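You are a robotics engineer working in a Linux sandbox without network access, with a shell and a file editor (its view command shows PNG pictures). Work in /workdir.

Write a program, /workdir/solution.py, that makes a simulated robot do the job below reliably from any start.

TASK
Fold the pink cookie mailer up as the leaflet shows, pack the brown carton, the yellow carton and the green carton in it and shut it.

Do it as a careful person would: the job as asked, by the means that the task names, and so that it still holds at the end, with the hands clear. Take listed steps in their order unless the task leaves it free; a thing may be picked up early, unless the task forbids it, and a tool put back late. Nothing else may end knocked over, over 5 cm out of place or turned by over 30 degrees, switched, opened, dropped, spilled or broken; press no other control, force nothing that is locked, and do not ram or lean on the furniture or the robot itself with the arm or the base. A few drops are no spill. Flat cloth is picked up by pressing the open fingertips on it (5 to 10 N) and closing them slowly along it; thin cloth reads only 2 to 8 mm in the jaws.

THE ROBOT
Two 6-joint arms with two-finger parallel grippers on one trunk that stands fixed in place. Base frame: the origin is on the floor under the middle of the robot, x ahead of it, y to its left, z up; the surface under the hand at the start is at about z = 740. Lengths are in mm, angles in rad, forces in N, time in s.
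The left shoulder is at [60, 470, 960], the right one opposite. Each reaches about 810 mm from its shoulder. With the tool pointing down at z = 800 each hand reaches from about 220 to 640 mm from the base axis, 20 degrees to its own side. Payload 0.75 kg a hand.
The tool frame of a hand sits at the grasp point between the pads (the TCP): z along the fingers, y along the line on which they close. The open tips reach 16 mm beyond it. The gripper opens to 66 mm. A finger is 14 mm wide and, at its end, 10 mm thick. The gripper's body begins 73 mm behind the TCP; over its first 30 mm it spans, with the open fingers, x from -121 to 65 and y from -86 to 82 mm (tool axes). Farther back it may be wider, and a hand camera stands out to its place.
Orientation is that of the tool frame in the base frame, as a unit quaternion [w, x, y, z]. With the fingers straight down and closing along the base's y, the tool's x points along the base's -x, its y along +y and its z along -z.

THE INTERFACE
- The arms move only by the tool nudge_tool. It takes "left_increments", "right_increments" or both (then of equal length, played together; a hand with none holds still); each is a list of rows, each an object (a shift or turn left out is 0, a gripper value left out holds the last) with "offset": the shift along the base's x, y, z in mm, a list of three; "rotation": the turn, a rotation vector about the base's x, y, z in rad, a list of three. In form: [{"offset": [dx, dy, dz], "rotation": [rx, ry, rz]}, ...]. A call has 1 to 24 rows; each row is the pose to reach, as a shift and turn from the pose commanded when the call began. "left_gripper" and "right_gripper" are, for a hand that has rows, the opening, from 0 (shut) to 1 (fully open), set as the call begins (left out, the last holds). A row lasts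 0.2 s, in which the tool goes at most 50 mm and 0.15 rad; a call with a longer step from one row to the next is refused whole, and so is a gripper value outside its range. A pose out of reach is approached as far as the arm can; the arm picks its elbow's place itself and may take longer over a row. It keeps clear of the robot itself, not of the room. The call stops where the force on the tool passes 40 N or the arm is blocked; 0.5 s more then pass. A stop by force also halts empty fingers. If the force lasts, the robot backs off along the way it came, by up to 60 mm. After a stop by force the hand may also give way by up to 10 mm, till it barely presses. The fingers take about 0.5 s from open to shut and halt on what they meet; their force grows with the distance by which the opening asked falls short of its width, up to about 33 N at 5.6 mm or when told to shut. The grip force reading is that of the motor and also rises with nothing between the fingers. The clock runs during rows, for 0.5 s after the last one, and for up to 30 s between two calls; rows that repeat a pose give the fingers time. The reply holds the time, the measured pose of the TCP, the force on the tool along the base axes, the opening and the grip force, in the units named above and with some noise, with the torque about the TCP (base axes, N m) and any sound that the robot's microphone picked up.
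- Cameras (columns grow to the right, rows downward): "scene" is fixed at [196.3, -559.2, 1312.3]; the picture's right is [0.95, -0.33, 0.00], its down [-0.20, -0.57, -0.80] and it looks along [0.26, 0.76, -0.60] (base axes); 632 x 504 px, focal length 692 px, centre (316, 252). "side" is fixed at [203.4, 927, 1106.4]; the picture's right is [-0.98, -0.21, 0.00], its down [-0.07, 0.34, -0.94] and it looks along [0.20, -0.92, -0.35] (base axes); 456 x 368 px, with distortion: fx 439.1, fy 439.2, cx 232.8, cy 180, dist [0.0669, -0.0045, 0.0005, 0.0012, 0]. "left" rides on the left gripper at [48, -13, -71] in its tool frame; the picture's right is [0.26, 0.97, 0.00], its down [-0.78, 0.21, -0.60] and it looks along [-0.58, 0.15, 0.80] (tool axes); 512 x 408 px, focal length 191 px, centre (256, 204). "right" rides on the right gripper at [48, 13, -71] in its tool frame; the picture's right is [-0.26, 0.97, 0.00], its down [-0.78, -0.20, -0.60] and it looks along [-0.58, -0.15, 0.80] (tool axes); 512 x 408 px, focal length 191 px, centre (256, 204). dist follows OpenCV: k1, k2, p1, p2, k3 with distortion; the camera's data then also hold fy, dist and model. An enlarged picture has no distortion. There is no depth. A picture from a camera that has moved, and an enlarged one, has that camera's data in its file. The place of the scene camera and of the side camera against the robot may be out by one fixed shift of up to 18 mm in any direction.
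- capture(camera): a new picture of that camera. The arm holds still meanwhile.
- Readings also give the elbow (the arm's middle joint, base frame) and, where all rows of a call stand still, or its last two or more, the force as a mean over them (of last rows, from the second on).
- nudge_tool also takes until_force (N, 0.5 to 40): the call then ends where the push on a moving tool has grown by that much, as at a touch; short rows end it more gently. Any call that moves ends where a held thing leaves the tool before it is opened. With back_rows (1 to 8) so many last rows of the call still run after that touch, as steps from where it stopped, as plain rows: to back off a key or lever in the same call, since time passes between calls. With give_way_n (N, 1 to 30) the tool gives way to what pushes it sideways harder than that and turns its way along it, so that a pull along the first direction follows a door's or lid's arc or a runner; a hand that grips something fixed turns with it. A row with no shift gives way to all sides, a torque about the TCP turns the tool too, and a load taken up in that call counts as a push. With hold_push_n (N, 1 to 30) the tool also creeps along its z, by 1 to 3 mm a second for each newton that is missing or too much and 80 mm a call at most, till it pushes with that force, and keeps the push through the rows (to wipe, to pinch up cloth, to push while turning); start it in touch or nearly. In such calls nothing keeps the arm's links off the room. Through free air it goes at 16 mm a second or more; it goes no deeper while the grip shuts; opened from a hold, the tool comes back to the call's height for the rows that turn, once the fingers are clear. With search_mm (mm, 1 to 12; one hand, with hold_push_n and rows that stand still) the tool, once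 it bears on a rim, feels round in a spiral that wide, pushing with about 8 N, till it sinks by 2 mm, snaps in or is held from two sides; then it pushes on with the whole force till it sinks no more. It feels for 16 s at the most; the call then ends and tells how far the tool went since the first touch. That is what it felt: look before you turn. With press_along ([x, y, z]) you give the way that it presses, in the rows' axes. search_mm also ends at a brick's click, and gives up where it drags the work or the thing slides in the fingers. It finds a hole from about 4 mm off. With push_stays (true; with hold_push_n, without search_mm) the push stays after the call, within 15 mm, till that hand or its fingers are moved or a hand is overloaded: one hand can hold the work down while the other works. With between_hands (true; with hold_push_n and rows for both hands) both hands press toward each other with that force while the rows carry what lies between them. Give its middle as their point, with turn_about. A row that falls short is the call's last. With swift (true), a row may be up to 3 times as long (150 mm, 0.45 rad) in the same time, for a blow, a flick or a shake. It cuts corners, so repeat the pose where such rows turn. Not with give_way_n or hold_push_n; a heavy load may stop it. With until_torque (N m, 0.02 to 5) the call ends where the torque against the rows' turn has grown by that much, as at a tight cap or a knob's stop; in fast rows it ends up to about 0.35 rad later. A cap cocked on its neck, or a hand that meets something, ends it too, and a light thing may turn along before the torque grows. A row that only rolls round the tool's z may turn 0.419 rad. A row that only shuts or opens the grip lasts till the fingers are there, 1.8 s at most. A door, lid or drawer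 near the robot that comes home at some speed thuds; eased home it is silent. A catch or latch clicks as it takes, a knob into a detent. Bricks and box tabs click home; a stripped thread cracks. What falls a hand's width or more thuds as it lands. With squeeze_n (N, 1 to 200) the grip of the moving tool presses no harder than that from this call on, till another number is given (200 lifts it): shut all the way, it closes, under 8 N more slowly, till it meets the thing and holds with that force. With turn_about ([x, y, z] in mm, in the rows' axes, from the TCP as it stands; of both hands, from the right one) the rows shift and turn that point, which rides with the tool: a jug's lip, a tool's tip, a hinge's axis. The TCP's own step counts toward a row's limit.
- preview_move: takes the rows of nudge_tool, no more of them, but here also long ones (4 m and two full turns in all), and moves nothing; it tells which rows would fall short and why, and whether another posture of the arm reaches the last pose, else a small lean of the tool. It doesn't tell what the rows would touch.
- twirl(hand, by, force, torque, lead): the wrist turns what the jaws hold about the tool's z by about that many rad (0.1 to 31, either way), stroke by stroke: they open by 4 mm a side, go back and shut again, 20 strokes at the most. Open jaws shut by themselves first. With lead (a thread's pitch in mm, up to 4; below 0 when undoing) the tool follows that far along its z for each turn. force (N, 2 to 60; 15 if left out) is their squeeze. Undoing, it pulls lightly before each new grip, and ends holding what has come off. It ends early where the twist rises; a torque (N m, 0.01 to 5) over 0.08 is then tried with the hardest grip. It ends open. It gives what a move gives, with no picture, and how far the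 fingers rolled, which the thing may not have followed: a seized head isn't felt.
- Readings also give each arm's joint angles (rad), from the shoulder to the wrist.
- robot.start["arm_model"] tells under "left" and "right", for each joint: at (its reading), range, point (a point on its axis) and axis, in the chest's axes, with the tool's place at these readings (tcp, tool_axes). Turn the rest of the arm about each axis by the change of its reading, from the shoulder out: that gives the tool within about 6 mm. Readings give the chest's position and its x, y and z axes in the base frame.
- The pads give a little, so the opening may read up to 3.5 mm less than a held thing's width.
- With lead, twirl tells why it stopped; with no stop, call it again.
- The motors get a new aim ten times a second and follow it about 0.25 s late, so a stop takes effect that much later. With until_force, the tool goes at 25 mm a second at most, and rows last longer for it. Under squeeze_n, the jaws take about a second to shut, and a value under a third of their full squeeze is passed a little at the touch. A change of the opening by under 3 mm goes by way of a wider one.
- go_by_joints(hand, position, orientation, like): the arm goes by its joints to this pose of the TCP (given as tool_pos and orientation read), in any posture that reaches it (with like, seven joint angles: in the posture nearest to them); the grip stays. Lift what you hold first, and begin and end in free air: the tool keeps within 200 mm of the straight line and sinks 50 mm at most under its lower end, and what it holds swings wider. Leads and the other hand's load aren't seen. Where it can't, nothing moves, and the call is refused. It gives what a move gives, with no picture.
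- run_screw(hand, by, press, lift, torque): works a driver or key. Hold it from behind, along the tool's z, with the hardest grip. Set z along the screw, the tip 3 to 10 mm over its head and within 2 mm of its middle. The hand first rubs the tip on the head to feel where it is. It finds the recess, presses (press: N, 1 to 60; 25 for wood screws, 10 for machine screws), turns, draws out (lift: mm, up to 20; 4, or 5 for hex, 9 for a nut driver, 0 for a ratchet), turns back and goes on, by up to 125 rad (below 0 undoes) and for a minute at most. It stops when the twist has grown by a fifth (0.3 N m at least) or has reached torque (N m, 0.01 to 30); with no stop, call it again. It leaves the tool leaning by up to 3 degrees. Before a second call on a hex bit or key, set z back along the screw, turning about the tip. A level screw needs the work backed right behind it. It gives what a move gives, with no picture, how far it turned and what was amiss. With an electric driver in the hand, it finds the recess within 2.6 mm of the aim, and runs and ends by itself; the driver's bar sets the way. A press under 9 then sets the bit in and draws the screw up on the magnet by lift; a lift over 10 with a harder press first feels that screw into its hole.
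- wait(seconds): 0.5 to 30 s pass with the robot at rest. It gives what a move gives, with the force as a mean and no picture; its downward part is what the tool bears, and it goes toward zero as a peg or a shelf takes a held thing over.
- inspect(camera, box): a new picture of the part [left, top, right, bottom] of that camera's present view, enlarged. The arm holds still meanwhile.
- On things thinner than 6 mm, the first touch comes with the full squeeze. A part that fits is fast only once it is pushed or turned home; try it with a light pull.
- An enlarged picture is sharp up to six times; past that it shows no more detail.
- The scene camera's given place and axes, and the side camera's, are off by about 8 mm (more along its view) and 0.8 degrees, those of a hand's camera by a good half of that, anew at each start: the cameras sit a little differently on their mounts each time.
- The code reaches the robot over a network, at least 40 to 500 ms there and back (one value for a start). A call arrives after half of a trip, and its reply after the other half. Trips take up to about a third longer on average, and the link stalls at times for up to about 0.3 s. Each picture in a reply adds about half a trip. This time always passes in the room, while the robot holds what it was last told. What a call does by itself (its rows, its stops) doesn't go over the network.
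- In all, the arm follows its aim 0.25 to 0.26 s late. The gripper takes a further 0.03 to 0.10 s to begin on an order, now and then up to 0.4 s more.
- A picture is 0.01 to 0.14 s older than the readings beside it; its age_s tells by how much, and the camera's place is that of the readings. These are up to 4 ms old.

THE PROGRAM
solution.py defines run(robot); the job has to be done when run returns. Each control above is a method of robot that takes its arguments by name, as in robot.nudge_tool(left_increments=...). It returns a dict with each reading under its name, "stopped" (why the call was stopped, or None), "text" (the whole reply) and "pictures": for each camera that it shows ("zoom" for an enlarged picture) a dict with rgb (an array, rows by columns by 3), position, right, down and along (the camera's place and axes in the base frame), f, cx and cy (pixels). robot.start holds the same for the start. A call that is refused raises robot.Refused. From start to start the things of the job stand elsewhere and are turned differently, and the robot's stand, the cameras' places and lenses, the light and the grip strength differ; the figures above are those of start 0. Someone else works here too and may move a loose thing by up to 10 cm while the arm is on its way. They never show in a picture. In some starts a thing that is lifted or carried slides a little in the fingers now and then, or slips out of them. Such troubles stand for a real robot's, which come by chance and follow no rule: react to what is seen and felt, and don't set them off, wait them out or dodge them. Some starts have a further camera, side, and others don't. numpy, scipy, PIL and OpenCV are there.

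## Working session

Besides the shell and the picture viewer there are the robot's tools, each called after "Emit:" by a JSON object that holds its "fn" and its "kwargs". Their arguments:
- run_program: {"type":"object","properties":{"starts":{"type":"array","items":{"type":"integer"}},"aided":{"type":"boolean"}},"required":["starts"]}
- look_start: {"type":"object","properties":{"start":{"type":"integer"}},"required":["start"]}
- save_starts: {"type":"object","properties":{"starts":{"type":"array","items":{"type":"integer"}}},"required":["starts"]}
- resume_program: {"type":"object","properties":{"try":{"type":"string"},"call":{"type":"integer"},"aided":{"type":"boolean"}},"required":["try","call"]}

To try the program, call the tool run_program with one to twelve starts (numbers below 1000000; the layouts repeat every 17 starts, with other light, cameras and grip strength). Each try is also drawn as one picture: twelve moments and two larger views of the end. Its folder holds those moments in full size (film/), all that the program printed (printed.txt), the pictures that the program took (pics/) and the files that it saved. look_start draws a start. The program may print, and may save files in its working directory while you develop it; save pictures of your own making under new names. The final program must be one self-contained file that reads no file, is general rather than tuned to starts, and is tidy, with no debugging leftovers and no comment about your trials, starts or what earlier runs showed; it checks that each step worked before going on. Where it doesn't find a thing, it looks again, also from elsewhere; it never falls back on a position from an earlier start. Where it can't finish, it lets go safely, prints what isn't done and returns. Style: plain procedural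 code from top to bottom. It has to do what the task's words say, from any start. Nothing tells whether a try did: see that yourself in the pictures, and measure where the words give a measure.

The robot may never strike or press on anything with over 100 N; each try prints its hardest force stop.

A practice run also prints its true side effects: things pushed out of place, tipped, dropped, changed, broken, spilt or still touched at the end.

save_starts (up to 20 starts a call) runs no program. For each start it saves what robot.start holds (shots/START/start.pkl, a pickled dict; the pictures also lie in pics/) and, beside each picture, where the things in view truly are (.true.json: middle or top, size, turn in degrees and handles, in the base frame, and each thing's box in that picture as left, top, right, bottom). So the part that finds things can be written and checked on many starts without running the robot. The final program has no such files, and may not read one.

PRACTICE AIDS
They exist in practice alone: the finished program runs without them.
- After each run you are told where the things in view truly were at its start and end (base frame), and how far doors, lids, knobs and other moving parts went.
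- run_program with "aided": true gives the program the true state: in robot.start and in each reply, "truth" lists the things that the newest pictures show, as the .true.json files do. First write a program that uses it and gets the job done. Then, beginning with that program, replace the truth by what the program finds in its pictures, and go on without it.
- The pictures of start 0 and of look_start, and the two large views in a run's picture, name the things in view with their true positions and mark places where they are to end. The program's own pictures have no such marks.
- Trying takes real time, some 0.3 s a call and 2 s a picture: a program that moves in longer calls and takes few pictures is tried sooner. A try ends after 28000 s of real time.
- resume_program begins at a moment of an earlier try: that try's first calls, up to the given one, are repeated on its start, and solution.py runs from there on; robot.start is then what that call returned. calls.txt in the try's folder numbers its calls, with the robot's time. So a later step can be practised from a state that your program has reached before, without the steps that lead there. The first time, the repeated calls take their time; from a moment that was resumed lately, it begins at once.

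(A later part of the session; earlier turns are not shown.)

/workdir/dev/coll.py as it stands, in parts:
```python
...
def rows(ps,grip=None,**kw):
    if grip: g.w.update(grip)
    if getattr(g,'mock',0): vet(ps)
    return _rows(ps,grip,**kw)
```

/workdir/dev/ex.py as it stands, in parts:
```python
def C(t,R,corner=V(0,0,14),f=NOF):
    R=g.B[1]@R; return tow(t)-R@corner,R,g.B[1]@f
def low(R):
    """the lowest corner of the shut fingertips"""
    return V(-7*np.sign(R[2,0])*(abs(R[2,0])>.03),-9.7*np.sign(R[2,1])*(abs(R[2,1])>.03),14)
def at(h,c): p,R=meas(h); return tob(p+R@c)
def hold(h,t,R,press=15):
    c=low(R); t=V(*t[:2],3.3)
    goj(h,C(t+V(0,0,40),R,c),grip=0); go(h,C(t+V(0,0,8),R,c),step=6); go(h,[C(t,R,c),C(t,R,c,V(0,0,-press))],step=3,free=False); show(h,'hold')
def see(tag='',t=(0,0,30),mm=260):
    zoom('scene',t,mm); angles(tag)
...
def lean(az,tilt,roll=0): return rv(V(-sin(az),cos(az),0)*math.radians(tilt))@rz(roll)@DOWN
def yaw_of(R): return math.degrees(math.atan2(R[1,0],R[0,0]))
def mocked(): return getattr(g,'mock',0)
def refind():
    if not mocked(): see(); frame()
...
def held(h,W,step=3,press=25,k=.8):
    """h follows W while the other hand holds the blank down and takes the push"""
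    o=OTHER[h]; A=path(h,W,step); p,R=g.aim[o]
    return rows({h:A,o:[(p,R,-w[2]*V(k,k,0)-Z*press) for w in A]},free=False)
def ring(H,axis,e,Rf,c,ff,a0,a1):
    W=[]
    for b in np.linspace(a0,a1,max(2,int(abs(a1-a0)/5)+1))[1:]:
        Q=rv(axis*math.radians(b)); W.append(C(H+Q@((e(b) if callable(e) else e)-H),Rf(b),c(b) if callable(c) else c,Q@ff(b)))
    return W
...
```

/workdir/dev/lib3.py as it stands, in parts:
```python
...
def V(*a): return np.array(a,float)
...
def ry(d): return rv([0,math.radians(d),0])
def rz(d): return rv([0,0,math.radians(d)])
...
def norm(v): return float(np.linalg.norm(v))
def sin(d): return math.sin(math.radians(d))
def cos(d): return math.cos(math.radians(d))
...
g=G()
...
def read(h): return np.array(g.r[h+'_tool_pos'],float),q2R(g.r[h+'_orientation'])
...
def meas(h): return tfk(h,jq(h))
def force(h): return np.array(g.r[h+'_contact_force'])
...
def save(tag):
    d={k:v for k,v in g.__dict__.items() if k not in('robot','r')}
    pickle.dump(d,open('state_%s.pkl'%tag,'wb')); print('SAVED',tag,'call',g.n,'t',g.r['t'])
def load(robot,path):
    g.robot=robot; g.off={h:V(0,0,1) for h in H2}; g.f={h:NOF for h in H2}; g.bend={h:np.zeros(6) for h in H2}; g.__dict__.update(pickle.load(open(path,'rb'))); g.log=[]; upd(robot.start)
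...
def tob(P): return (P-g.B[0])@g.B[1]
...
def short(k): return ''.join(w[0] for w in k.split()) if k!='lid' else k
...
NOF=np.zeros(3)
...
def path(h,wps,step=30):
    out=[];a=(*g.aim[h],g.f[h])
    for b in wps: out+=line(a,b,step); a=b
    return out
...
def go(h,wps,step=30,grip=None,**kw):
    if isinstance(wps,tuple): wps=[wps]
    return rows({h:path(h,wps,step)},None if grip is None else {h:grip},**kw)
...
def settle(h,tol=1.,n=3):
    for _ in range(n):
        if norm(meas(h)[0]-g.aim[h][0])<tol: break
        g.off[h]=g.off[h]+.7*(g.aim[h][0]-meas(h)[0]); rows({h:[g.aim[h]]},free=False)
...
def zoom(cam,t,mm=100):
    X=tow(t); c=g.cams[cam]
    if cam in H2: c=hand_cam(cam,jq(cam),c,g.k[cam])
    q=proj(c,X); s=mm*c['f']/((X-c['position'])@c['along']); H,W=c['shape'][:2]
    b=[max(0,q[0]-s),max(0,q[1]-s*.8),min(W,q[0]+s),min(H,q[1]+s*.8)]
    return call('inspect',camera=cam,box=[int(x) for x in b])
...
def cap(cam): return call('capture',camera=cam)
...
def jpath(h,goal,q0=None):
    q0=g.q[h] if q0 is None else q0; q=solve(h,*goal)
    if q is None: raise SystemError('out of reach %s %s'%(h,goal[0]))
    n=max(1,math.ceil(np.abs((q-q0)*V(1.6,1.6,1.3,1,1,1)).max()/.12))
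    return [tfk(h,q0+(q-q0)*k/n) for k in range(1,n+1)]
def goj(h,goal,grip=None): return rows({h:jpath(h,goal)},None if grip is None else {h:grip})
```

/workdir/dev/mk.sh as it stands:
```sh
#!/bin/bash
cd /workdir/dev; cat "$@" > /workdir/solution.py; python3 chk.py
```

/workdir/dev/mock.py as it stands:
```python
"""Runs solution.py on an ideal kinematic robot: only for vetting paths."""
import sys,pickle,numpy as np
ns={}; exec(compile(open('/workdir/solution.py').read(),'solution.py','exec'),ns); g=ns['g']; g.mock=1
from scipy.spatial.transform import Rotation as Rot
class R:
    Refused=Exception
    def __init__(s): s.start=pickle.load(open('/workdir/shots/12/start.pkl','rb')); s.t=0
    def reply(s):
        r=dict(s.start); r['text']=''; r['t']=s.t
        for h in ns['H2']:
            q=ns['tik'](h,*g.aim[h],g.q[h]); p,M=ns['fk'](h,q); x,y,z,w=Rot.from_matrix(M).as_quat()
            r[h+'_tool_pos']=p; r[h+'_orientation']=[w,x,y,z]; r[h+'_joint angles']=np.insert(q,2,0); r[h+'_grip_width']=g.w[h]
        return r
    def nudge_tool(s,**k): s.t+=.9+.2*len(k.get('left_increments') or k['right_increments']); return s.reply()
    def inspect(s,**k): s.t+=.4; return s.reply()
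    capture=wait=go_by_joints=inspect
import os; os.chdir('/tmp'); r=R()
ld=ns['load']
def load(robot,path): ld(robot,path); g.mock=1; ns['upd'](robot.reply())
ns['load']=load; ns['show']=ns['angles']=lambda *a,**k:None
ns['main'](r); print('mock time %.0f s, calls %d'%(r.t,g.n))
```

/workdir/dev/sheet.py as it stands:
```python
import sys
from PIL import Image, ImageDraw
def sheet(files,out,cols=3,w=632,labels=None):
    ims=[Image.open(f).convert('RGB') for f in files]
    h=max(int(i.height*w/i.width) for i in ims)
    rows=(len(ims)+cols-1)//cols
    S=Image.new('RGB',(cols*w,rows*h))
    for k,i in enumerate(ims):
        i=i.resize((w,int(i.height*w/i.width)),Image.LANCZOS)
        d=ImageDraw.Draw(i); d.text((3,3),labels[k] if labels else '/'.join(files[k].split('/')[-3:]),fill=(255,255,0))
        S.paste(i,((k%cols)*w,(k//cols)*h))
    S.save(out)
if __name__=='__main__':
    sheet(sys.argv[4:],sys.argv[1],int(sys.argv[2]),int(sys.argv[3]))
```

View /workdir/v/a.png

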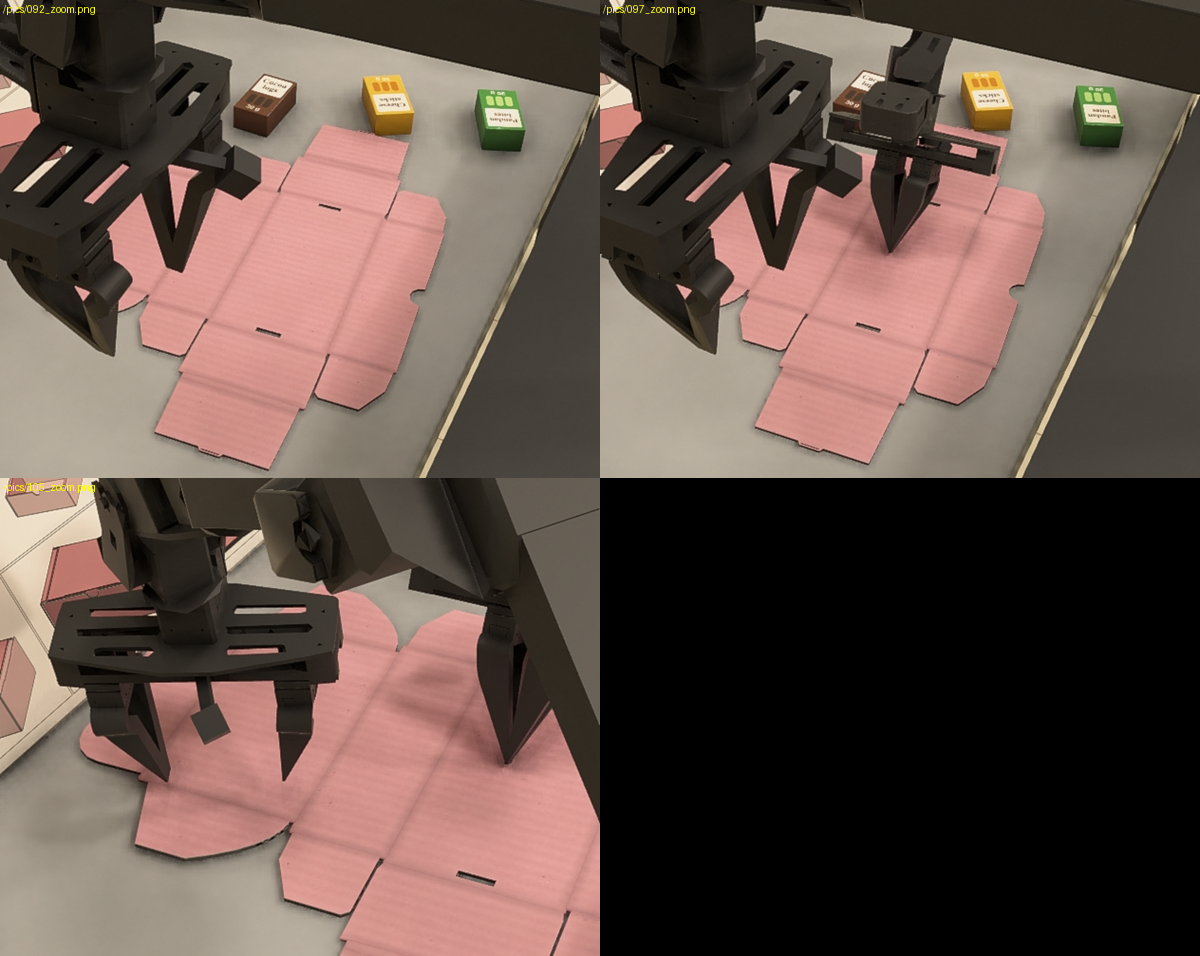

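```bash
cd /workdir/dev; cat >> ex.py <<'E'
def fine(*names): return ' '.join('%s=%.1f%s'%(short(k),g.T[k]['now'],'' if g.T[k]['n']>=g.n-1 else '?') for k in names)
def arc_state(h,c,H,d):
    r=at(h,c)-H; return math.degrees(math.atan2(r[2],r@d)),math.hypot(r[2],r@d)
E
cat > e.py <<'E'
def main(robot):
    load(robot,'/workdir/runs/056_start12/state_pushed.pkl'); g.leaf=650
    h='left'; d=V(.94,.345,0); e=V(194.8,101.7,1.); H=V(51.4,0,1.2); axis=V(0,-1,0); g.what='lid'
    R=rz(20)@ry(3)@lean(90,8,-90); c=V(low(R)[0],33*np.sign(R[:,1]@d),14); push=6
    for z in (None,0,1,2,3,4,6,8,11,14,18):
        if z is not None: held(h,[C(e-d*1.5+Z*z,R,c,-d*push)],5,22)
        p=meas(h); zoom('left',tob(p[0]+p[1]@c),22); cap('scene')
        print(z,at(h,c),g.B[1].T@force(h),fine('back wall','lid','left lid wing','tuck flap'))
        if at(h,c)[0]<187: break
E
./mk.sh lib3.py model.py vis1.py cal2.py coll.py ex.py e.py
```

```text
(no output)
```

Emit:
{"fn": "resume_program", "kwargs": {"try": "056_start12", "call": 76, "aided": true}}

```text
start 12: the program ran to its end; ended at 207 s after 32 calls; force stops 0; side effects: order box is still touched; order box left dust is still touched; picture: runs/057_start12/film.png
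truly, at the start (base frame, mm): pink cookie mailer middle [359.0, 110.0, 741.0], turned -81.0 degrees; brown carton middle [499.0, -126.0, 754.0], turned -180.0 degrees; pink cookie mailer inside top [363.0, 111.0, 743.0], turned -81.0 degrees; yellow carton middle [381.0, -163.0, 754.0], turned 39.0 degrees; green carton middle [273.0, -218.0, 754.0], turned 24.0 degrees; orange star disc middle [368.0, -436.0, 760.0], turned -90.0 degrees; blue clover disc middle [448.0, -436.0, 760.0], turned -90.0 degrees; pink cookie mailer right inner wall middle [386.0, -74.0, 741.0], turned to -0.0 degrees (shut 90.0, open 0.0); wooden disc rest middle [368.0, -436.0, 749.0], turned -90.0 degrees; yellow flower disc middle [288.0, -436.0, 760.0], turned -90.0 degrees; pink cookie mailer right wall top middle [382.0, -43.0, 741.0], turned to -0.0 degrees (shut 90.0, open 0.0); pink cookie mailer front wall middle [279.0, 99.0, 741.0], turned to 0.0 degrees (shut 90.0, open 0.0); red press knob middle [543.0, -436.0, 754.0], turned -90.0 degrees; pink cookie mailer left front ear middle [264.0, 210.0, 741.0], turned to -0.0 degrees (shut 90.0, open 0.0); pink cookie mailer right outer wall middle [377.0, -11.0, 741.0], turned to -0.0 degrees (shut 90.0, open 0.0); pink cookie mailer right front ear middle [297.0, -12.0, 741.0], turned to -0.0 degrees (shut 90.0, open 0.0)
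truly, at the end (base frame, mm): pink cookie mailer middle [364.0, 67.0, 741.0], turned -83.0 degrees; brown carton middle [499.0, -126.0, 754.0], turned -180.0 degrees; pink cookie mailer inside top [368.0, 68.0, 743.0], turned -83.0 degrees; yellow carton middle [386.0, -190.0, 754.0], turned 34.0 degrees; green carton middle [273.0, -218.0, 754.0], turned 24.0 degrees; pink cookie mailer left lid wing middle [510.0, 188.0, 755.0], turned to 4.3 degrees (shut 90.0, open 0.0); pink cookie mailer back wall middle [444.0, 77.0, 744.0], turned to 4.9 degrees (shut 90.0, open 0.0); pink cookie mailer lid middle [522.0, 86.0, 754.0], turned to 3.4 degrees (shut 90.0, open 0.0); pink cookie mailer front wall middle [284.0, 58.0, 742.0], turned to 0.2 degrees (shut 90.0, open 0.0); pink cookie mailer left back ear middle [430.0, 188.0, 744.0], turned to 0.3 degrees (shut 90.0, open 0.0); pink cookie mailer tuck flap middle [596.0, 94.0, 764.0], turned to -1.0 degrees (shut 90.0, open 0.0); pink cookie mailer right outer wall middle [378.0, -54.0, 742.0], turned to 0.1 degrees (shut 90.0, open 0.0); pink cookie mailer right back ear middle [455.0, -35.0, 744.0], turned to 0.0 degrees (shut 90.0, open 0.0); pink cookie mailer left outer wall middle [350.0, 189.0, 741.0], turned to 0.0 degrees (shut 90.0, open 0.0); pink cookie mailer right front ear middle [298.0, -53.0, 742.0], turned to 0.2 degrees (shut 90.0, open 0.0); pink cookie mailer right wall top middle [382.0, -87.0, 742.0], turned to 0.2 degrees (shut 90.0, open 0.0)
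truly, parts that move: pink cookie mailer right inner wall turns from 90 (shut) to 0 (open) degrees: -0 at the start, -0 to -0 on the way, -0 at the end; pink cookie mailer right wall top turns from 90 (shut) to 0 (open) degrees: -0 at the start, -0 to 0.3 on the way, 0.2 at the end; pink cookie mailer front wall turns from 90 (shut) to 0 (open) degrees: 0 at the start, 0 to 0.2 on the way, 0.2 at the end; pink cookie mailer left front ear turns from 90 (shut) to 0 (open) degrees: -0 at the start, -0 to 0.3 on the way, 0.3 at the end; pink cookie mailer right outer wall turns from 90 (shut) to 0 (open) degrees: -0 at the start, -0 to 0.1 on the way, 0.1 at the end; pink cookie mailer right front ear turns from 90 (shut) to 0 (open) degrees: -0 at the start, -0 to 0.2 on the way, 0.2 at the end; pink cookie mailer left inner wall turns from 90 (shut) to 0 (open) degrees: 0 at the start, 0 to 0 on the way, 0 at the end; pink cookie mailer left wall top turns from 90 (shut) to 0 (open) degrees: 0 at the start, 0 to 0 on the way, 0 at the end
None [193.6 101.2   0.6] [ 8.4 -0.1 -1.4] bw=0.1 lid=-0.0 llw=0.1 tf=-0.0
0 [193.4 100.5   1.9] [ 5.2  2.7 -2.9] bw=0.7 lid=0.0 llw=0.3 tf=-1.1
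1 [194.  100.3   4.2] [ 2.9  6.1 -3.5] bw=1.3 lid=0.0 llw=2.1 tf=-3.6
2 [194.1 100.3   4.2] [ 7.7  1.5 -4.2] bw=1.4 lid=0.0 llw=2.9 tf=-3.8
3 [194.4 100.    5.4] [ 5.8  2.2 -4.6] bw=1.6 lid=0.0 llw=3.3 tf=-4.2
4 [194.6  99.8   5.9] [ 6.2  1.3 -4.8] bw=1.7 lid=0.0 llw=3.8 tf=-4.3
6 [194.3  99.9   5.9] [ 6.5  3.  -5.3] bw=1.9 lid=0.0 llw=4.0 tf=-4.3
8 [194.5  99.8   7. ] [10.1 -0.9 -5. ] bw=2.2 lid=0.0 llw=4.1 tf=-4.3
11 [194.4  99.7  11.9] [ 5.8  2.2 -3.4] bw=2.8 lid=1.8 llw=4.3 tf=-1.0
14 [193.3  98.9  14.5] [ 7.3  0.3 -3.2] bw=3.7 lid=2.5 llw=4.3 tf=-1.0
18 [192.9  98.6  18.3] [ 4.8  2.  -2.9] bw=4.8 lid=3.4 llw=4.3 tf=-1.0
```

```bash
cd /workdir/dev; python3 top2.py
```

```text
0 [('b', 331, -70), ('y', 350, -159), ('g', 485, -68)] | []
1 [('b', 279, -114), ('y', 332, -209), ('g', 393, -110)] | []
2 [('b', 571, -67), ('y', 465, -67), ('g', 393, -176)] | []
3 [('b', 339, -88), ('y', 408, -190), ('g', 527, 6)] | []
4 [('b', 392, -70), ('y', 255, -121), ('g', 455, -194)] | [(-336, 368), (-336, 368)]
5 [('b', 431, -146), ('y', 532, -99), ('g', 478, -259)] | []
6 [('b', 436, -183), ('y', 506, -85), ('g', 548, -205)] | []
7 [('b', 500, -305), ('y', 470, -45), ('g', 506, -183)] | []
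8 [('b', 342, -130), ('y', 573, -59), ('g', 549, -219)] | []
9 [('b', 323, -202), ('y', 525, -94), ('g', 419, -224)] | []
10 [('b', 432, -102), ('y', 346, -223), ('g', 592, -113)] | [(-436, 368), (-436, 448)]
11 [('b', 344, -197), ('y', 542, -311), ('g', 402, -107)] | []
12 [('b', 499, -126), ('y', 381, -163), ('g', 273, -218)] | [(-436, 448), (-436, 543)]
13 [('b', 333, -163), ('y', 443, -192), ('g', 592, -176)] | []
14 [('b', 431, -188), ('y', 548, -126), ('g', 317, -140)] | []
15 [('b', 436, -82), ('y', 402, -206), ('g', 568, -25)] | [(-336, 368), (-336, 448)]
16 [('b', 506, -246), ('y', 422, -128), ('g', 465, 33)] | []
```

View /workdir/v/a.png

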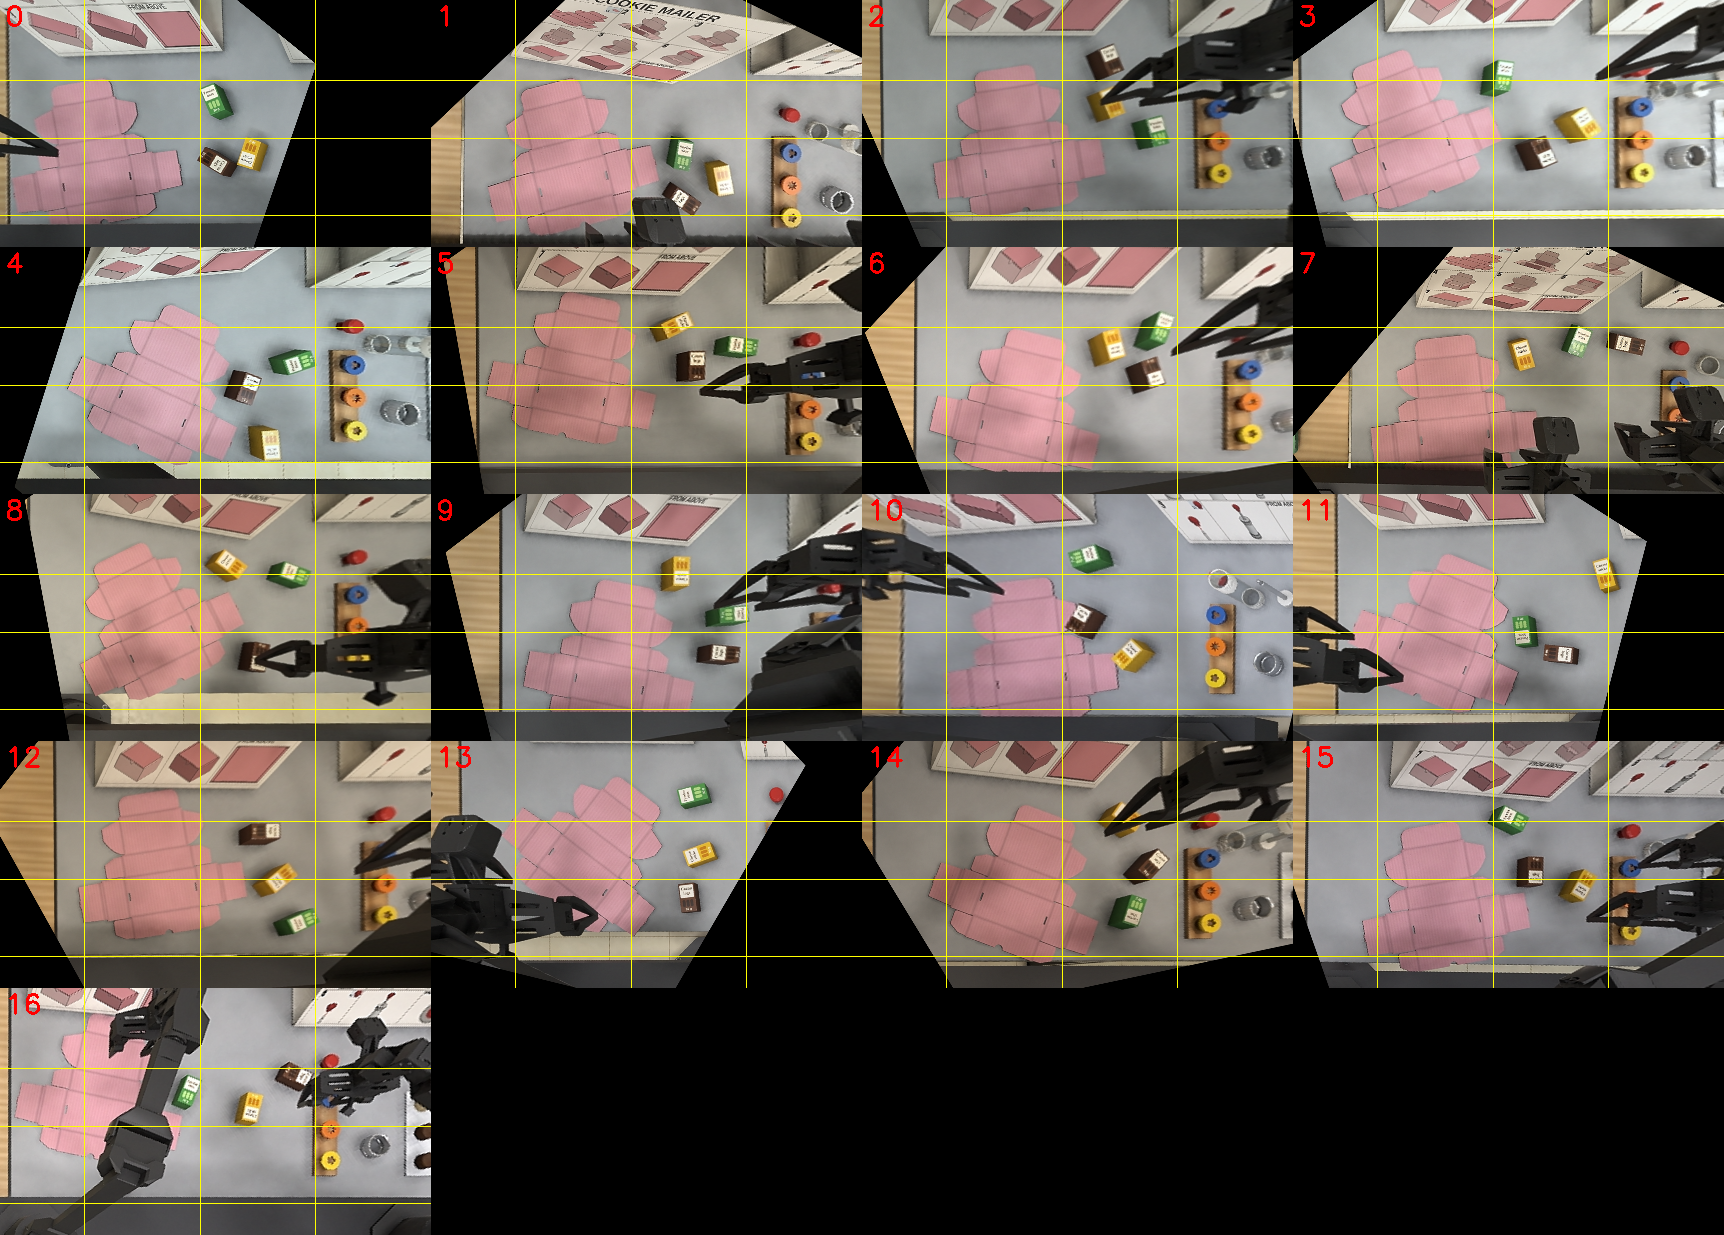

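```bash
cd /workdir/dev; cat >> ex.py <<'E'
def both(W,step=8,**kw): return rows({h:path(h,W[h],step) for h in H2},**kw)
def goj2(goal,grip=None): return rows({h:jpath(h,goal[h]) for h in H2},grip)
def unhold(h,up=60):
    p,R=g.aim[h]; go(h,[(p,R),(p+Z*10,R)],step=4,free=False); go(h,(p+Z*up,R))
def drag2(x,y,yaw,press=13):
    g.what='drag'; T={h:V(25,SIDE[h]*175,3.3) for h in H2}; p0,a0=g.B[0],yaw_of(g.B[1]); p1=V(x,y,p0[2])
    R={h:lean(SIDE[h]*90,15,-SIDE[h]*90) for h in H2}; c={h:low(R[h]) for h in H2}
    def all_(dz,f=NOF): return {h:C(T[h]+Z*dz,R[h],c[h],f) for h in H2}
    goj2(all_(60),{h:0 for h in H2}); both({h:[w] for h,w in all_(8).items()},12)
    A=all_(0); B=all_(0,-Z*press); both({h:[A[h],B[h]] for h in H2},3,free=False)
    g.B=(p1,rz(yaw)); E=all_(0); d={h:(E[h][0]-A[h][0]) for h in H2}; f={h:d[h]/max(norm(d[h]),10)*.4*press-Z*press for h in H2}; W={h:[] for h in H2}
    for k in np.linspace(0,1,6):
        g.B=(p0+(p1-p0)*k,rz(a0+(yaw-a0)*k))
        for h,w in all_(0).items(): W[h].append((*w[:2],f[h]))
    both(W,9,free=False); both({h:[all_(0,-Z*press)[h],all_(0)[h],all_(10)[h]] for h in H2},5,free=False); both({h:[w] for h,w in all_(70).items()},30)
def lid_up(top=90,push=7):
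    h='left'; d=V(.94,.345,0); e=V(194.8,101.7,1.); H=V(51.4,0,1.2); axis=V(0,-1,0); g.what='lid'
    Rf=lambda b:rz(20)@ry(3)@lean(90,np.interp(b,[25,60],[8,25]),-90); R=Rf(0); c=V(low(R)[0],33*np.sign(R[:,1]@d),14)
    goj(h,C(e+d*9+Z*35,R,c),grip=66); go(h,C(e+d*8+Z*7,R,c),step=7); go(h,C(e+d*7+Z*3,R,c),step=2); settle(h)
    go(h,[C(e+d*7,R,c),C(e+d*7,R,c,-Z*5)],step=2,free=False); print('down',at(h,c),g.B[1].T@force(h))
    held(h,[C(e,R,c,-Z*5-d*3),C(e-d*1.5,R,c,-Z*4-d*push)],3,22); print('push',at(h,c),g.B[1].T@force(h))
    a0=0
    for a in (10,25,45,60,75,top):
        held(h,ring(H,axis,lambda b:e-d*np.interp(b,[55,80],[1.5,12]),Rf,c,lambda b:-d*np.interp(b,[30,55,80],[push,4,0])+Z*min(2,b/3),a0,a),5,22); a0=a
        print(a,at(h,c),'at %.1f r %.1f'%arc_state(h,c,H,V(1,0,0)),g.B[1].T@force(h)); see('',(120,40,60),170)
        if g.T['back wall']['now']<a*.3 and not mocked(): return
    held(h,ring(H,axis,lambda b:e-d*12,Rf,c,lambda b:NOF,top,25),12,22); see('',(120,40,60),170)
E
cat > e.py <<'E'
def main(robot):
    load(robot,'/workdir/runs/031_start12/state_cal.pkl'); g.leaf=630
    refind(); drag2(300,75,0); refind(); save('w1')
    go('left',(g.aim['left'][0]+Z*50,g.aim['left'][1]))
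    hold('right',V(15,-10,5),lean(-90,32,90),22); refind()
    lid_up(); save('lid')
E
./mk.sh lib3.py model.py vis1.py cal2.py coll.py ex.py e.py; python3 mock.py | grep -E 'VET|REACH|mock|Err'
```

```text
mock time 56 s, calls 73
```

Emit:
{"fn": "resume_program", "kwargs": {"try": "031_start12", "call": 44, "aided": true}}

```text
start 12: the program ran to its end; ended at 170 s after 25 calls; force stops 0; side effects: order box is still touched; picture: runs/058_start12/film.png
truly, at the start (base frame, mm): pink cookie mailer middle [359.0, 110.0, 741.0], turned -81.0 degrees; brown carton middle [499.0, -126.0, 754.0], turned -180.0 degrees; pink cookie mailer inside top [363.0, 111.0, 743.0], turned -81.0 degrees; yellow carton middle [381.0, -163.0, 754.0], turned 39.0 degrees; green carton middle [273.0, -218.0, 754.0], turned 24.0 degrees; orange star disc middle [368.0, -436.0, 760.0], turned -90.0 degrees; blue clover disc middle [448.0, -436.0, 760.0], turned -90.0 degrees; pink cookie mailer right inner wall middle [386.0, -74.0, 741.0], turned to -0.0 degrees (shut 90.0, open 0.0); wooden disc rest middle [368.0, -436.0, 749.0], turned -90.0 degrees; yellow flower disc middle [288.0, -436.0, 760.0], turned -90.0 degrees; pink cookie mailer right wall top middle [382.0, -43.0, 741.0], turned to -0.0 degrees (shut 90.0, open 0.0); pink cookie mailer front wall middle [279.0, 99.0, 741.0], turned to 0.0 degrees (shut 90.0, open 0.0); red press knob middle [543.0, -436.0, 754.0], turned -90.0 degrees; pink cookie mailer left front ear middle [264.0, 210.0, 741.0], turned to -0.0 degrees (shut 90.0, open 0.0); pink cookie mailer right outer wall middle [377.0, -11.0, 741.0], turned to -0.0 degrees (shut 90.0, open 0.0); pink cookie mailer right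 front ear middle [297.0, -12.0, 741.0], turned to -0.0 degrees (shut 90.0, open 0.0)
truly, at the end (base frame, mm): pink cookie mailer middle [297.0, 79.0, 741.0], turned -88.0 degrees; brown carton middle [499.0, -126.0, 754.0], turned -180.0 degrees; pink cookie mailer inside top [301.0, 79.0, 743.0], turned -88.0 degrees; yellow carton middle [381.0, -165.0, 754.0], turned 40.0 degrees; green carton middle [273.0, -218.0, 754.0], turned 24.0 degrees; pink cookie mailer back wall middle [377.0, 81.0, 742.0], turned to 0.2 degrees (shut 90.0, open 0.0); pink cookie mailer left lid wing middle [454.0, 186.0, 742.0], turned to 0.1 degrees (shut 90.0, open 0.0); pink cookie mailer front wall middle [217.0, 77.0, 742.0], turned to 0.0 degrees (shut 90.0, open 0.0); pink cookie mailer left back ear middle [373.0, 193.0, 742.0], turned to 0.1 degrees (shut 90.0, open 0.0); pink cookie mailer right outer wall middle [300.0, -44.0, 742.0], turned to 0.1 degrees (shut 90.0, open 0.0); pink cookie mailer lid middle [456.0, 83.0, 742.0], turned to -0.4 degrees (shut 90.0, open 0.0); pink cookie mailer right back ear middle [379.0, -31.0, 742.0], turned to 0.1 degrees (shut 90.0, open 0.0); pink cookie mailer left outer wall middle [294.0, 201.0, 742.0], turned to 0.0 degrees (shut 90.0, open 0.0); pink cookie mailer right front ear middle [221.0, -36.0, 742.0], turned to 0.1 degrees (shut 90.0, open 0.0); pink cookie mailer right wall top middle [301.0, -76.0, 742.0], turned to -0.1 degrees (shut 90.0, open 0.0); pink cookie mailer tuck flap middle [531.0, 85.0, 742.0], turned to 0.2 degrees (shut 90.0, open 0.0)
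truly, parts that move: pink cookie mailer right inner wall turns from 90 (shut) to 0 (open) degrees: -0 at the start, -0 to 0.3 on the way, 0.1 at the end; pink cookie mailer right wall top turns from 90 (shut) to 0 (open) degrees: -0 at the start, -0.2 to -0 on the way, -0.1 at the end; pink cookie mailer front wall turns from 90 (shut) to 0 (open) degrees: 0 at the start, 0 to 0 on the way, 0 at the end; pink cookie mailer left front ear turns from 90 (shut) to 0 (open) degrees: -0 at the start, -0 to -0 on the way, 0 at the end; pink cookie mailer right outer wall turns from 90 (shut) to 0 (open) degrees: -0 at the start, -0.1 to 0.1 on the way, 0.1 at the end; pink cookie mailer right front ear turns from 90 (shut) to 0 (open) degrees: -0 at the start, -0 to 0.1 on the way, 0.1 at the end; pink cookie mailer left inner wall turns from 90 (shut) to 0 (open) degrees: -0 at the start, -0 to 0.4 on the way, 0.1 at the end; pink cookie mailer left wall top turns from 90 (shut) to 0 (open) degrees: -0 at the start, -0.3 to -0 on the way, -0.2 at the end
45  ANG  [359.0, 110.0, 741.0] 9.0 0
52  ANG  [293.0, 82.0, 742.0] 2.0 0
SAVED w1 call 52 t 142.2
56 hold r tip [13.8 -3.8  6.2] err [-1.1  0.3 -0.8] F [ 5.5  9.6 19.7] w 0.0 25.3 
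57  ANG  [293.0, 82.0, 741.0] 2.0 0
down [202.4 103.1   0.7] [0.5 0.5 8.1]
push [193.8 102.4   0.5] [11.9 -0.6 -1.9]
10 [191.3 101.7  26.8] at 10.4 r 142.2 [10.6 -0.  -2.5]
67  ANG bw=7 llw=4 lid=6 [293.0, 80.0, 741.0] 2.0 0
25 [171.   93.2  58.6] at 25.6 r 132.7 [ 4.1 -3.8 -2.9]
69  ANG  [297.0, 79.0, 741.0] 2.0 0
SAVED lid call 69 t 169.7
```

```bash
cd /workdir/dev; python3 - <<'E'
s=open('ex.py').read(); i=s.index('def lid_up')
s=s[:i]+'''def lid_up(top=90,push=7):
    h='left'; d=V(.94,.345,0); e=V(198.3,92.2,1.); H=V(51.4,0,1.2); axis=V(0,-1,0); g.what='lid'
    Rf=lambda b:rz(19)@ry(3)@lean(90,np.interp(b,[1,6],[-3,25]),-90); R=Rf(0); c=V(low(R)[0],33*np.sign(R[:,1]@d),14)
    goj(h,C(e+d*9+Z*35,R,c),grip=66); go(h,C(e+d*8+Z*7,R,c),step=7); go(h,C(e+d*7+Z*3,R,c),step=2); settle(h)
    go(h,[C(e+d*7,R,c),C(e+d*7,R,c,-Z*5)],step=2,free=False); print('down',at(h,c),g.B[1].T@force(h))
    held(h,[C(e,R,c,-Z*5-d*3),C(e-d*1.5,R,c,-Z*4-d*push)],3,22); print('push',at(h,c),g.B[1].T@force(h))
    a0=0
    for a in (1,3,6,15,25,45,60,75,top):
        held(h,ring(H,axis,lambda b:e-d*np.interp(b,[55,80],[1.5,12]),Rf,c,lambda b:-d*np.interp(b,[10,30,55,80],[push,4,3,0])+Z*min(2,b/3),a0,a),5,22); a0=a
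        print(a,at(h,c),'at %.1f r %.1f'%arc_state(h,c,H,V(1,0,0)),g.B[1].T@force(h)); see('',(120,40,60),170)
        if g.T['back wall']['now']<a*.3-1 and not mocked(): return
    held(h,ring(H,axis,lambda b:e-d*12,Rf,c,lambda b:NOF,top,25),12,22); see('',(120,40,60),170)
'''
open('ex.py','w').write(s)
E
cat > e.py <<'E'
def main(robot):
    load(robot,'/workdir/runs/058_start12/state_w1.pkl'); g.leaf=630
    go('left',(g.aim['left'][0]+Z*50,g.aim['left'][1]))
    hold('right',V(15,-10,5),lean(-90,32,90),22); refind(); save('held')
    lid_up(); save('lid')
E
./mk.sh lib3.py model.py vis1.py cal2.py coll.py ex.py e.py; python3 mock.py | grep -E 'VET|REACH|mock|Err'
```

```text
mock time 46 s, calls 81
```

Emit:
{"fn": "resume_program", "kwargs": {"try": "058_start12", "call": 52, "aided": true}}

```text
start 12: the program ran to its end; ended at 170 s after 19 calls; force stops 0; side effects: order box is still touched; picture: runs/059_start12/film.png
truly, at the start (base frame, mm): pink cookie mailer middle [359.0, 110.0, 741.0], turned -81.0 degrees; brown carton middle [499.0, -126.0, 754.0], turned -180.0 degrees; pink cookie mailer inside top [363.0, 111.0, 743.0], turned -81.0 degrees; yellow carton middle [381.0, -163.0, 754.0], turned 39.0 degrees; green carton middle [273.0, -218.0, 754.0], turned 24.0 degrees; orange star disc middle [368.0, -436.0, 760.0], turned -90.0 degrees; blue clover disc middle [448.0, -436.0, 760.0], turned -90.0 degrees; pink cookie mailer right inner wall middle [386.0, -74.0, 741.0], turned to -0.0 degrees (shut 90.0, open 0.0); wooden disc rest middle [368.0, -436.0, 749.0], turned -90.0 degrees; yellow flower disc middle [288.0, -436.0, 760.0], turned -90.0 degrees; pink cookie mailer right wall top middle [382.0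, -43.0, 741.0], turned to -0.0 degrees (shut 90.0, open 0.0); pink cookie mailer front wall middle [279.0, 99.0, 741.0], turned to 0.0 degrees (shut 90.0, open 0.0); red press knob middle [543.0, -436.0, 754.0], turned -90.0 degrees; pink cookie mailer left front ear middle [264.0, 210.0, 741.0], turned to -0.0 degrees (shut 90.0, open 0.0); pink cookie mailer right outer wall middle [377.0, -11.0, 741.0], turned to -0.0 degrees (shut 90.0, open 0.0); pink cookie mailer right front ear middle [297.0, -12.0, 741.0], turned to -0.0 degrees (shut 90.0, open 0.0)
truly, at the end (base frame, mm): pink cookie mailer middle [295.0, 78.0, 741.0], turned -88.0 degrees; brown carton middle [499.0, -126.0, 754.0], turned -180.0 degrees; pink cookie mailer inside top [299.0, 78.0, 743.0], turned -88.0 degrees; yellow carton middle [381.0, -164.0, 754.0], turned 39.0 degrees; green carton middle [273.0, -218.0, 754.0], turned 24.0 degrees; pink cookie mailer left lid wing middle [451.0, 186.0, 742.0], turned to -0.1 degrees (shut 90.0, open 0.0); pink cookie mailer back wall middle [375.0, 80.0, 742.0], turned to 0.0 degrees (shut 90.0, open 0.0); pink cookie mailer left back ear middle [370.0, 193.0, 742.0], turned to 0.0 degrees (shut 90.0, open 0.0); pink cookie mailer lid middle [454.0, 83.0, 742.0], turned to 0.2 degrees (shut 90.0, open 0.0); pink cookie mailer front wall middle [215.0, 75.0, 742.0], turned to 0.0 degrees (shut 90.0, open 0.0); pink cookie mailer right outer wall middle [299.0, -45.0, 742.0], turned to 0.2 degrees (shut 90.0, open 0.0); pink cookie mailer right back ear middle [378.0, -32.0, 742.0], turned to 0.2 degrees (shut 90.0, open 0.0); pink cookie mailer tuck flap middle [529.0, 86.0, 742.0], turned to -0.0 degrees (shut 90.0, open 0.0); pink cookie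 mailer left outer wall middle [291.0, 200.0, 742.0], turned to 0.0 degrees (shut 90.0, open 0.0); pink cookie mailer right front ear middle [220.0, -37.0, 742.0], turned to 0.2 degrees (shut 90.0, open 0.0); pink cookie mailer right wall top middle [300.0, -77.0, 742.0], turned to -0.1 degrees (shut 90.0, open 0.0)
truly, parts that move: pink cookie mailer right inner wall turns from 90 (shut) to 0 (open) degrees: -0 at the start, -0 to 0.2 on the way, 0.1 at the end; pink cookie mailer right wall top turns from 90 (shut) to 0 (open) degrees: -0 at the start, -0.2 to -0 on the way, -0.1 at the end; pink cookie mailer front wall turns from 90 (shut) to 0 (open) degrees: 0 at the start, 0 to 0 on the way, 0 at the end; pink cookie mailer left front ear turns from 90 (shut) to 0 (open) degrees: -0 at the start, -0 to -0 on the way, 0 at the end; pink cookie mailer right outer wall turns from 90 (shut) to 0 (open) degrees: -0 at the start, -0.1 to 0.2 on the way, 0.2 at the end; pink cookie mailer right front ear turns from 90 (shut) to 0 (open) degrees: -0 at the start, -0 to 0.2 on the way, 0.2 at the end; pink cookie mailer left inner wall turns from 90 (shut) to 0 (open) degrees: -0 at the start, -0 to 0.3 on the way, 0.1 at the end; pink cookie mailer left wall top turns from 90 (shut) to 0 (open) degrees: -0 at the start, -0.2 to -0 on the way, -0.1 at the end
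56 hold r tip [14.5 -3.2  5.9] err [-0.5  0.9 -1.1] F [ 6.8 11.  21. ] w 0.0 25.5 
57  ANG  [293.0, 82.0, 741.0] 2.0 0
SAVED held call 57 t 150.2
down [205.1  93.8   0.6] [ 2.7 -3.4 11.5]
push [197.2  91.9   1.2] [10.9  0.4 -2. ]
1 [195.6  92.4   2.5] at 0.5 r 144.2 [ 5.8  5.  -3.6]
67  ANG bw=1 llw=1 [293.0, 80.0, 741.0] 2.0 0
3 [196.4  91.4   8.9] at 3.1 r 145.2 [10.8  0.1 -2. ]
69  ANG bw=2 llw=-2 lid=2 [292.0, 79.0, 741.0] 2.0 0
6 [184.3  83.1  12.7] at 4.9 r 133.4 [ 4.1 -1.9 -2.9]
71  ANG  [294.0, 78.0, 741.0] 2.0 0
SAVED lid call 71 t 169.2
```

```bash
cd /workdir; ls runs/057_start12/pics | tail -36 | tr '\n' ' '; python3 dev/sheet.py v/a.png 3 500 $(ls runs/057_start12/pics/*zoom.png | tail -11 | sed -n '1p;3p;6p;9p;10p;11p')
```

```text
111_zoom.json 111_zoom.png 112_scene.json 112_scene.png 114_zoom.json 114_zoom.png 115_scene.json 115_scene.png 117_zoom.json 117_zoom.png 118_scene.json 118_scene.png 120_zoom.json 120_zoom.png 121_scene.json 121_scene.png 123_zoom.json 123_zoom.png 124_scene.json 124_scene.png 126_zoom.json 126_zoom.png 127_scene.json 127_scene.png 129_zoom.json 129_zoom.png 130_scene.json 130_scene.png 132_zoom.json 132_zoom.png 133_scene.json 133_scene.png 135_zoom.json 135_zoom.png 136_scene.json 136_scene.png 
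```

View /workdir/v/a.png

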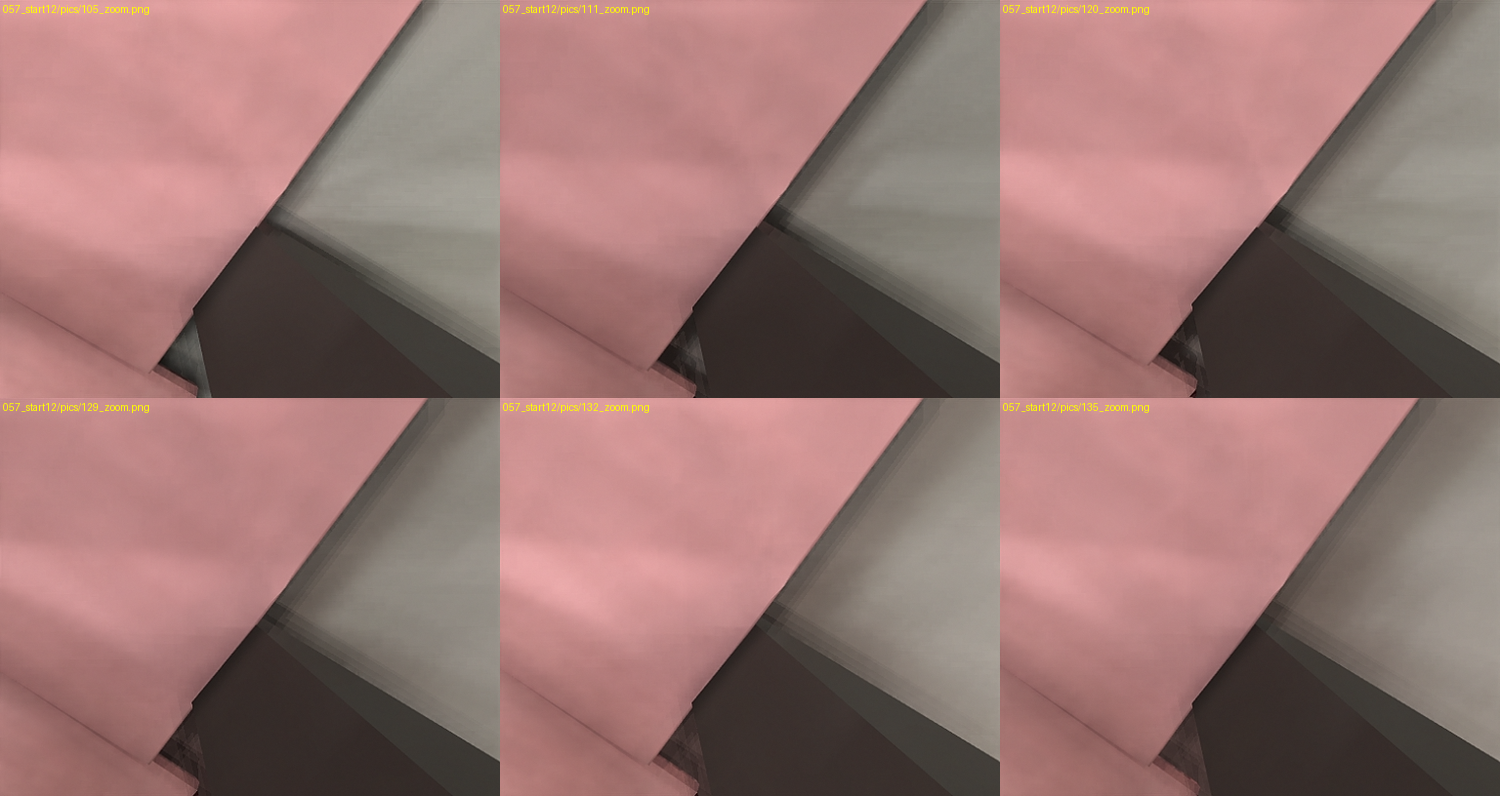

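```bash
cd /workdir/dev; python3 - <<'E'
s=open('ex.py').read(); i=s.index('def lid_up')
s=s[:i]+'''def lid_up(top=90,push=7):
    h='left'; d=V(.94,.345,0); e=V(194.8,101.7,1.); H=V(51.4,0,1.2); axis=V(0,-1,0); g.what='lid'
    Rf=lambda b:rz(21)@ry(3)@lean(90,np.interp(b,[25,60],[15,25]),-90); R=Rf(0); c=V(low(R)[0],33*np.sign(R[:,1]@d),14)
    goj(h,C(e+d*9+Z*35,R,c),grip=66); go(h,C(e+d*8+Z*7,R,c),step=7); go(h,C(e+d*7+Z*3,R,c),step=2); settle(h)
    go(h,[C(e+d*7,R,c),C(e+d*7,R,c,-Z*5)],step=2,free=False); print('down',at(h,c),g.B[1].T@force(h))
    held(h,[C(e,R,c,-Z*6-d*3),C(e-d*1.5,R,c,-Z*6-d*push)],3,22); print('push',at(h,c),g.B[1].T@force(h))
    held(h,[C(e-d*1.5,R,c,-Z*22-d*push)],3,22); print('press',at(h,c),g.B[1].T@force(h)); see('',(120,40,60),170)
    a0=0
    for a in (3,10,18,25,45,60,75,top):
        held(h,ring(H,axis,lambda b:e-d*np.interp(b,[55,80],[1.5,12]),Rf,c,lambda b:-d*np.interp(b,[10,30,55,80],[push,4,3,0])+Z*min(2,b/3),a0,a),5,22); a0=a
        see('',(120,40,60),170); w,l,k=(g.T.get(n,{'now':0})['now'] for n in ('back wall','lid','left lid wing'))
        print(a,at(h,c),'at %.1f r %.1f'%arc_state(h,c,H,V(1,0,0)),g.B[1].T@force(h),'edge z %.1f'%(58*sin(w)+85.4*sin(w+l)+19.5*sin(k)*cos(w+l)))
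        if g.T['back wall']['now']<a*.3-1 and not mocked(): return
    held(h,ring(H,axis,lambda b:e-d*12,Rf,c,lambda b:NOF,top,25),12,22); see('',(120,40,60),170)
'''
open('ex.py','w').write(s)
E
cat > e.py <<'E'
def main(robot):
    load(robot,'/workdir/runs/059_start12/state_held.pkl'); g.leaf=630
    lid_up(); save('lid')
E
./mk.sh lib3.py model.py vis1.py cal2.py coll.py ex.py e.py; python3 mock.py | grep -E 'VET|REACH|mock|Err'
```

```text
mock time 38 s, calls 82
```

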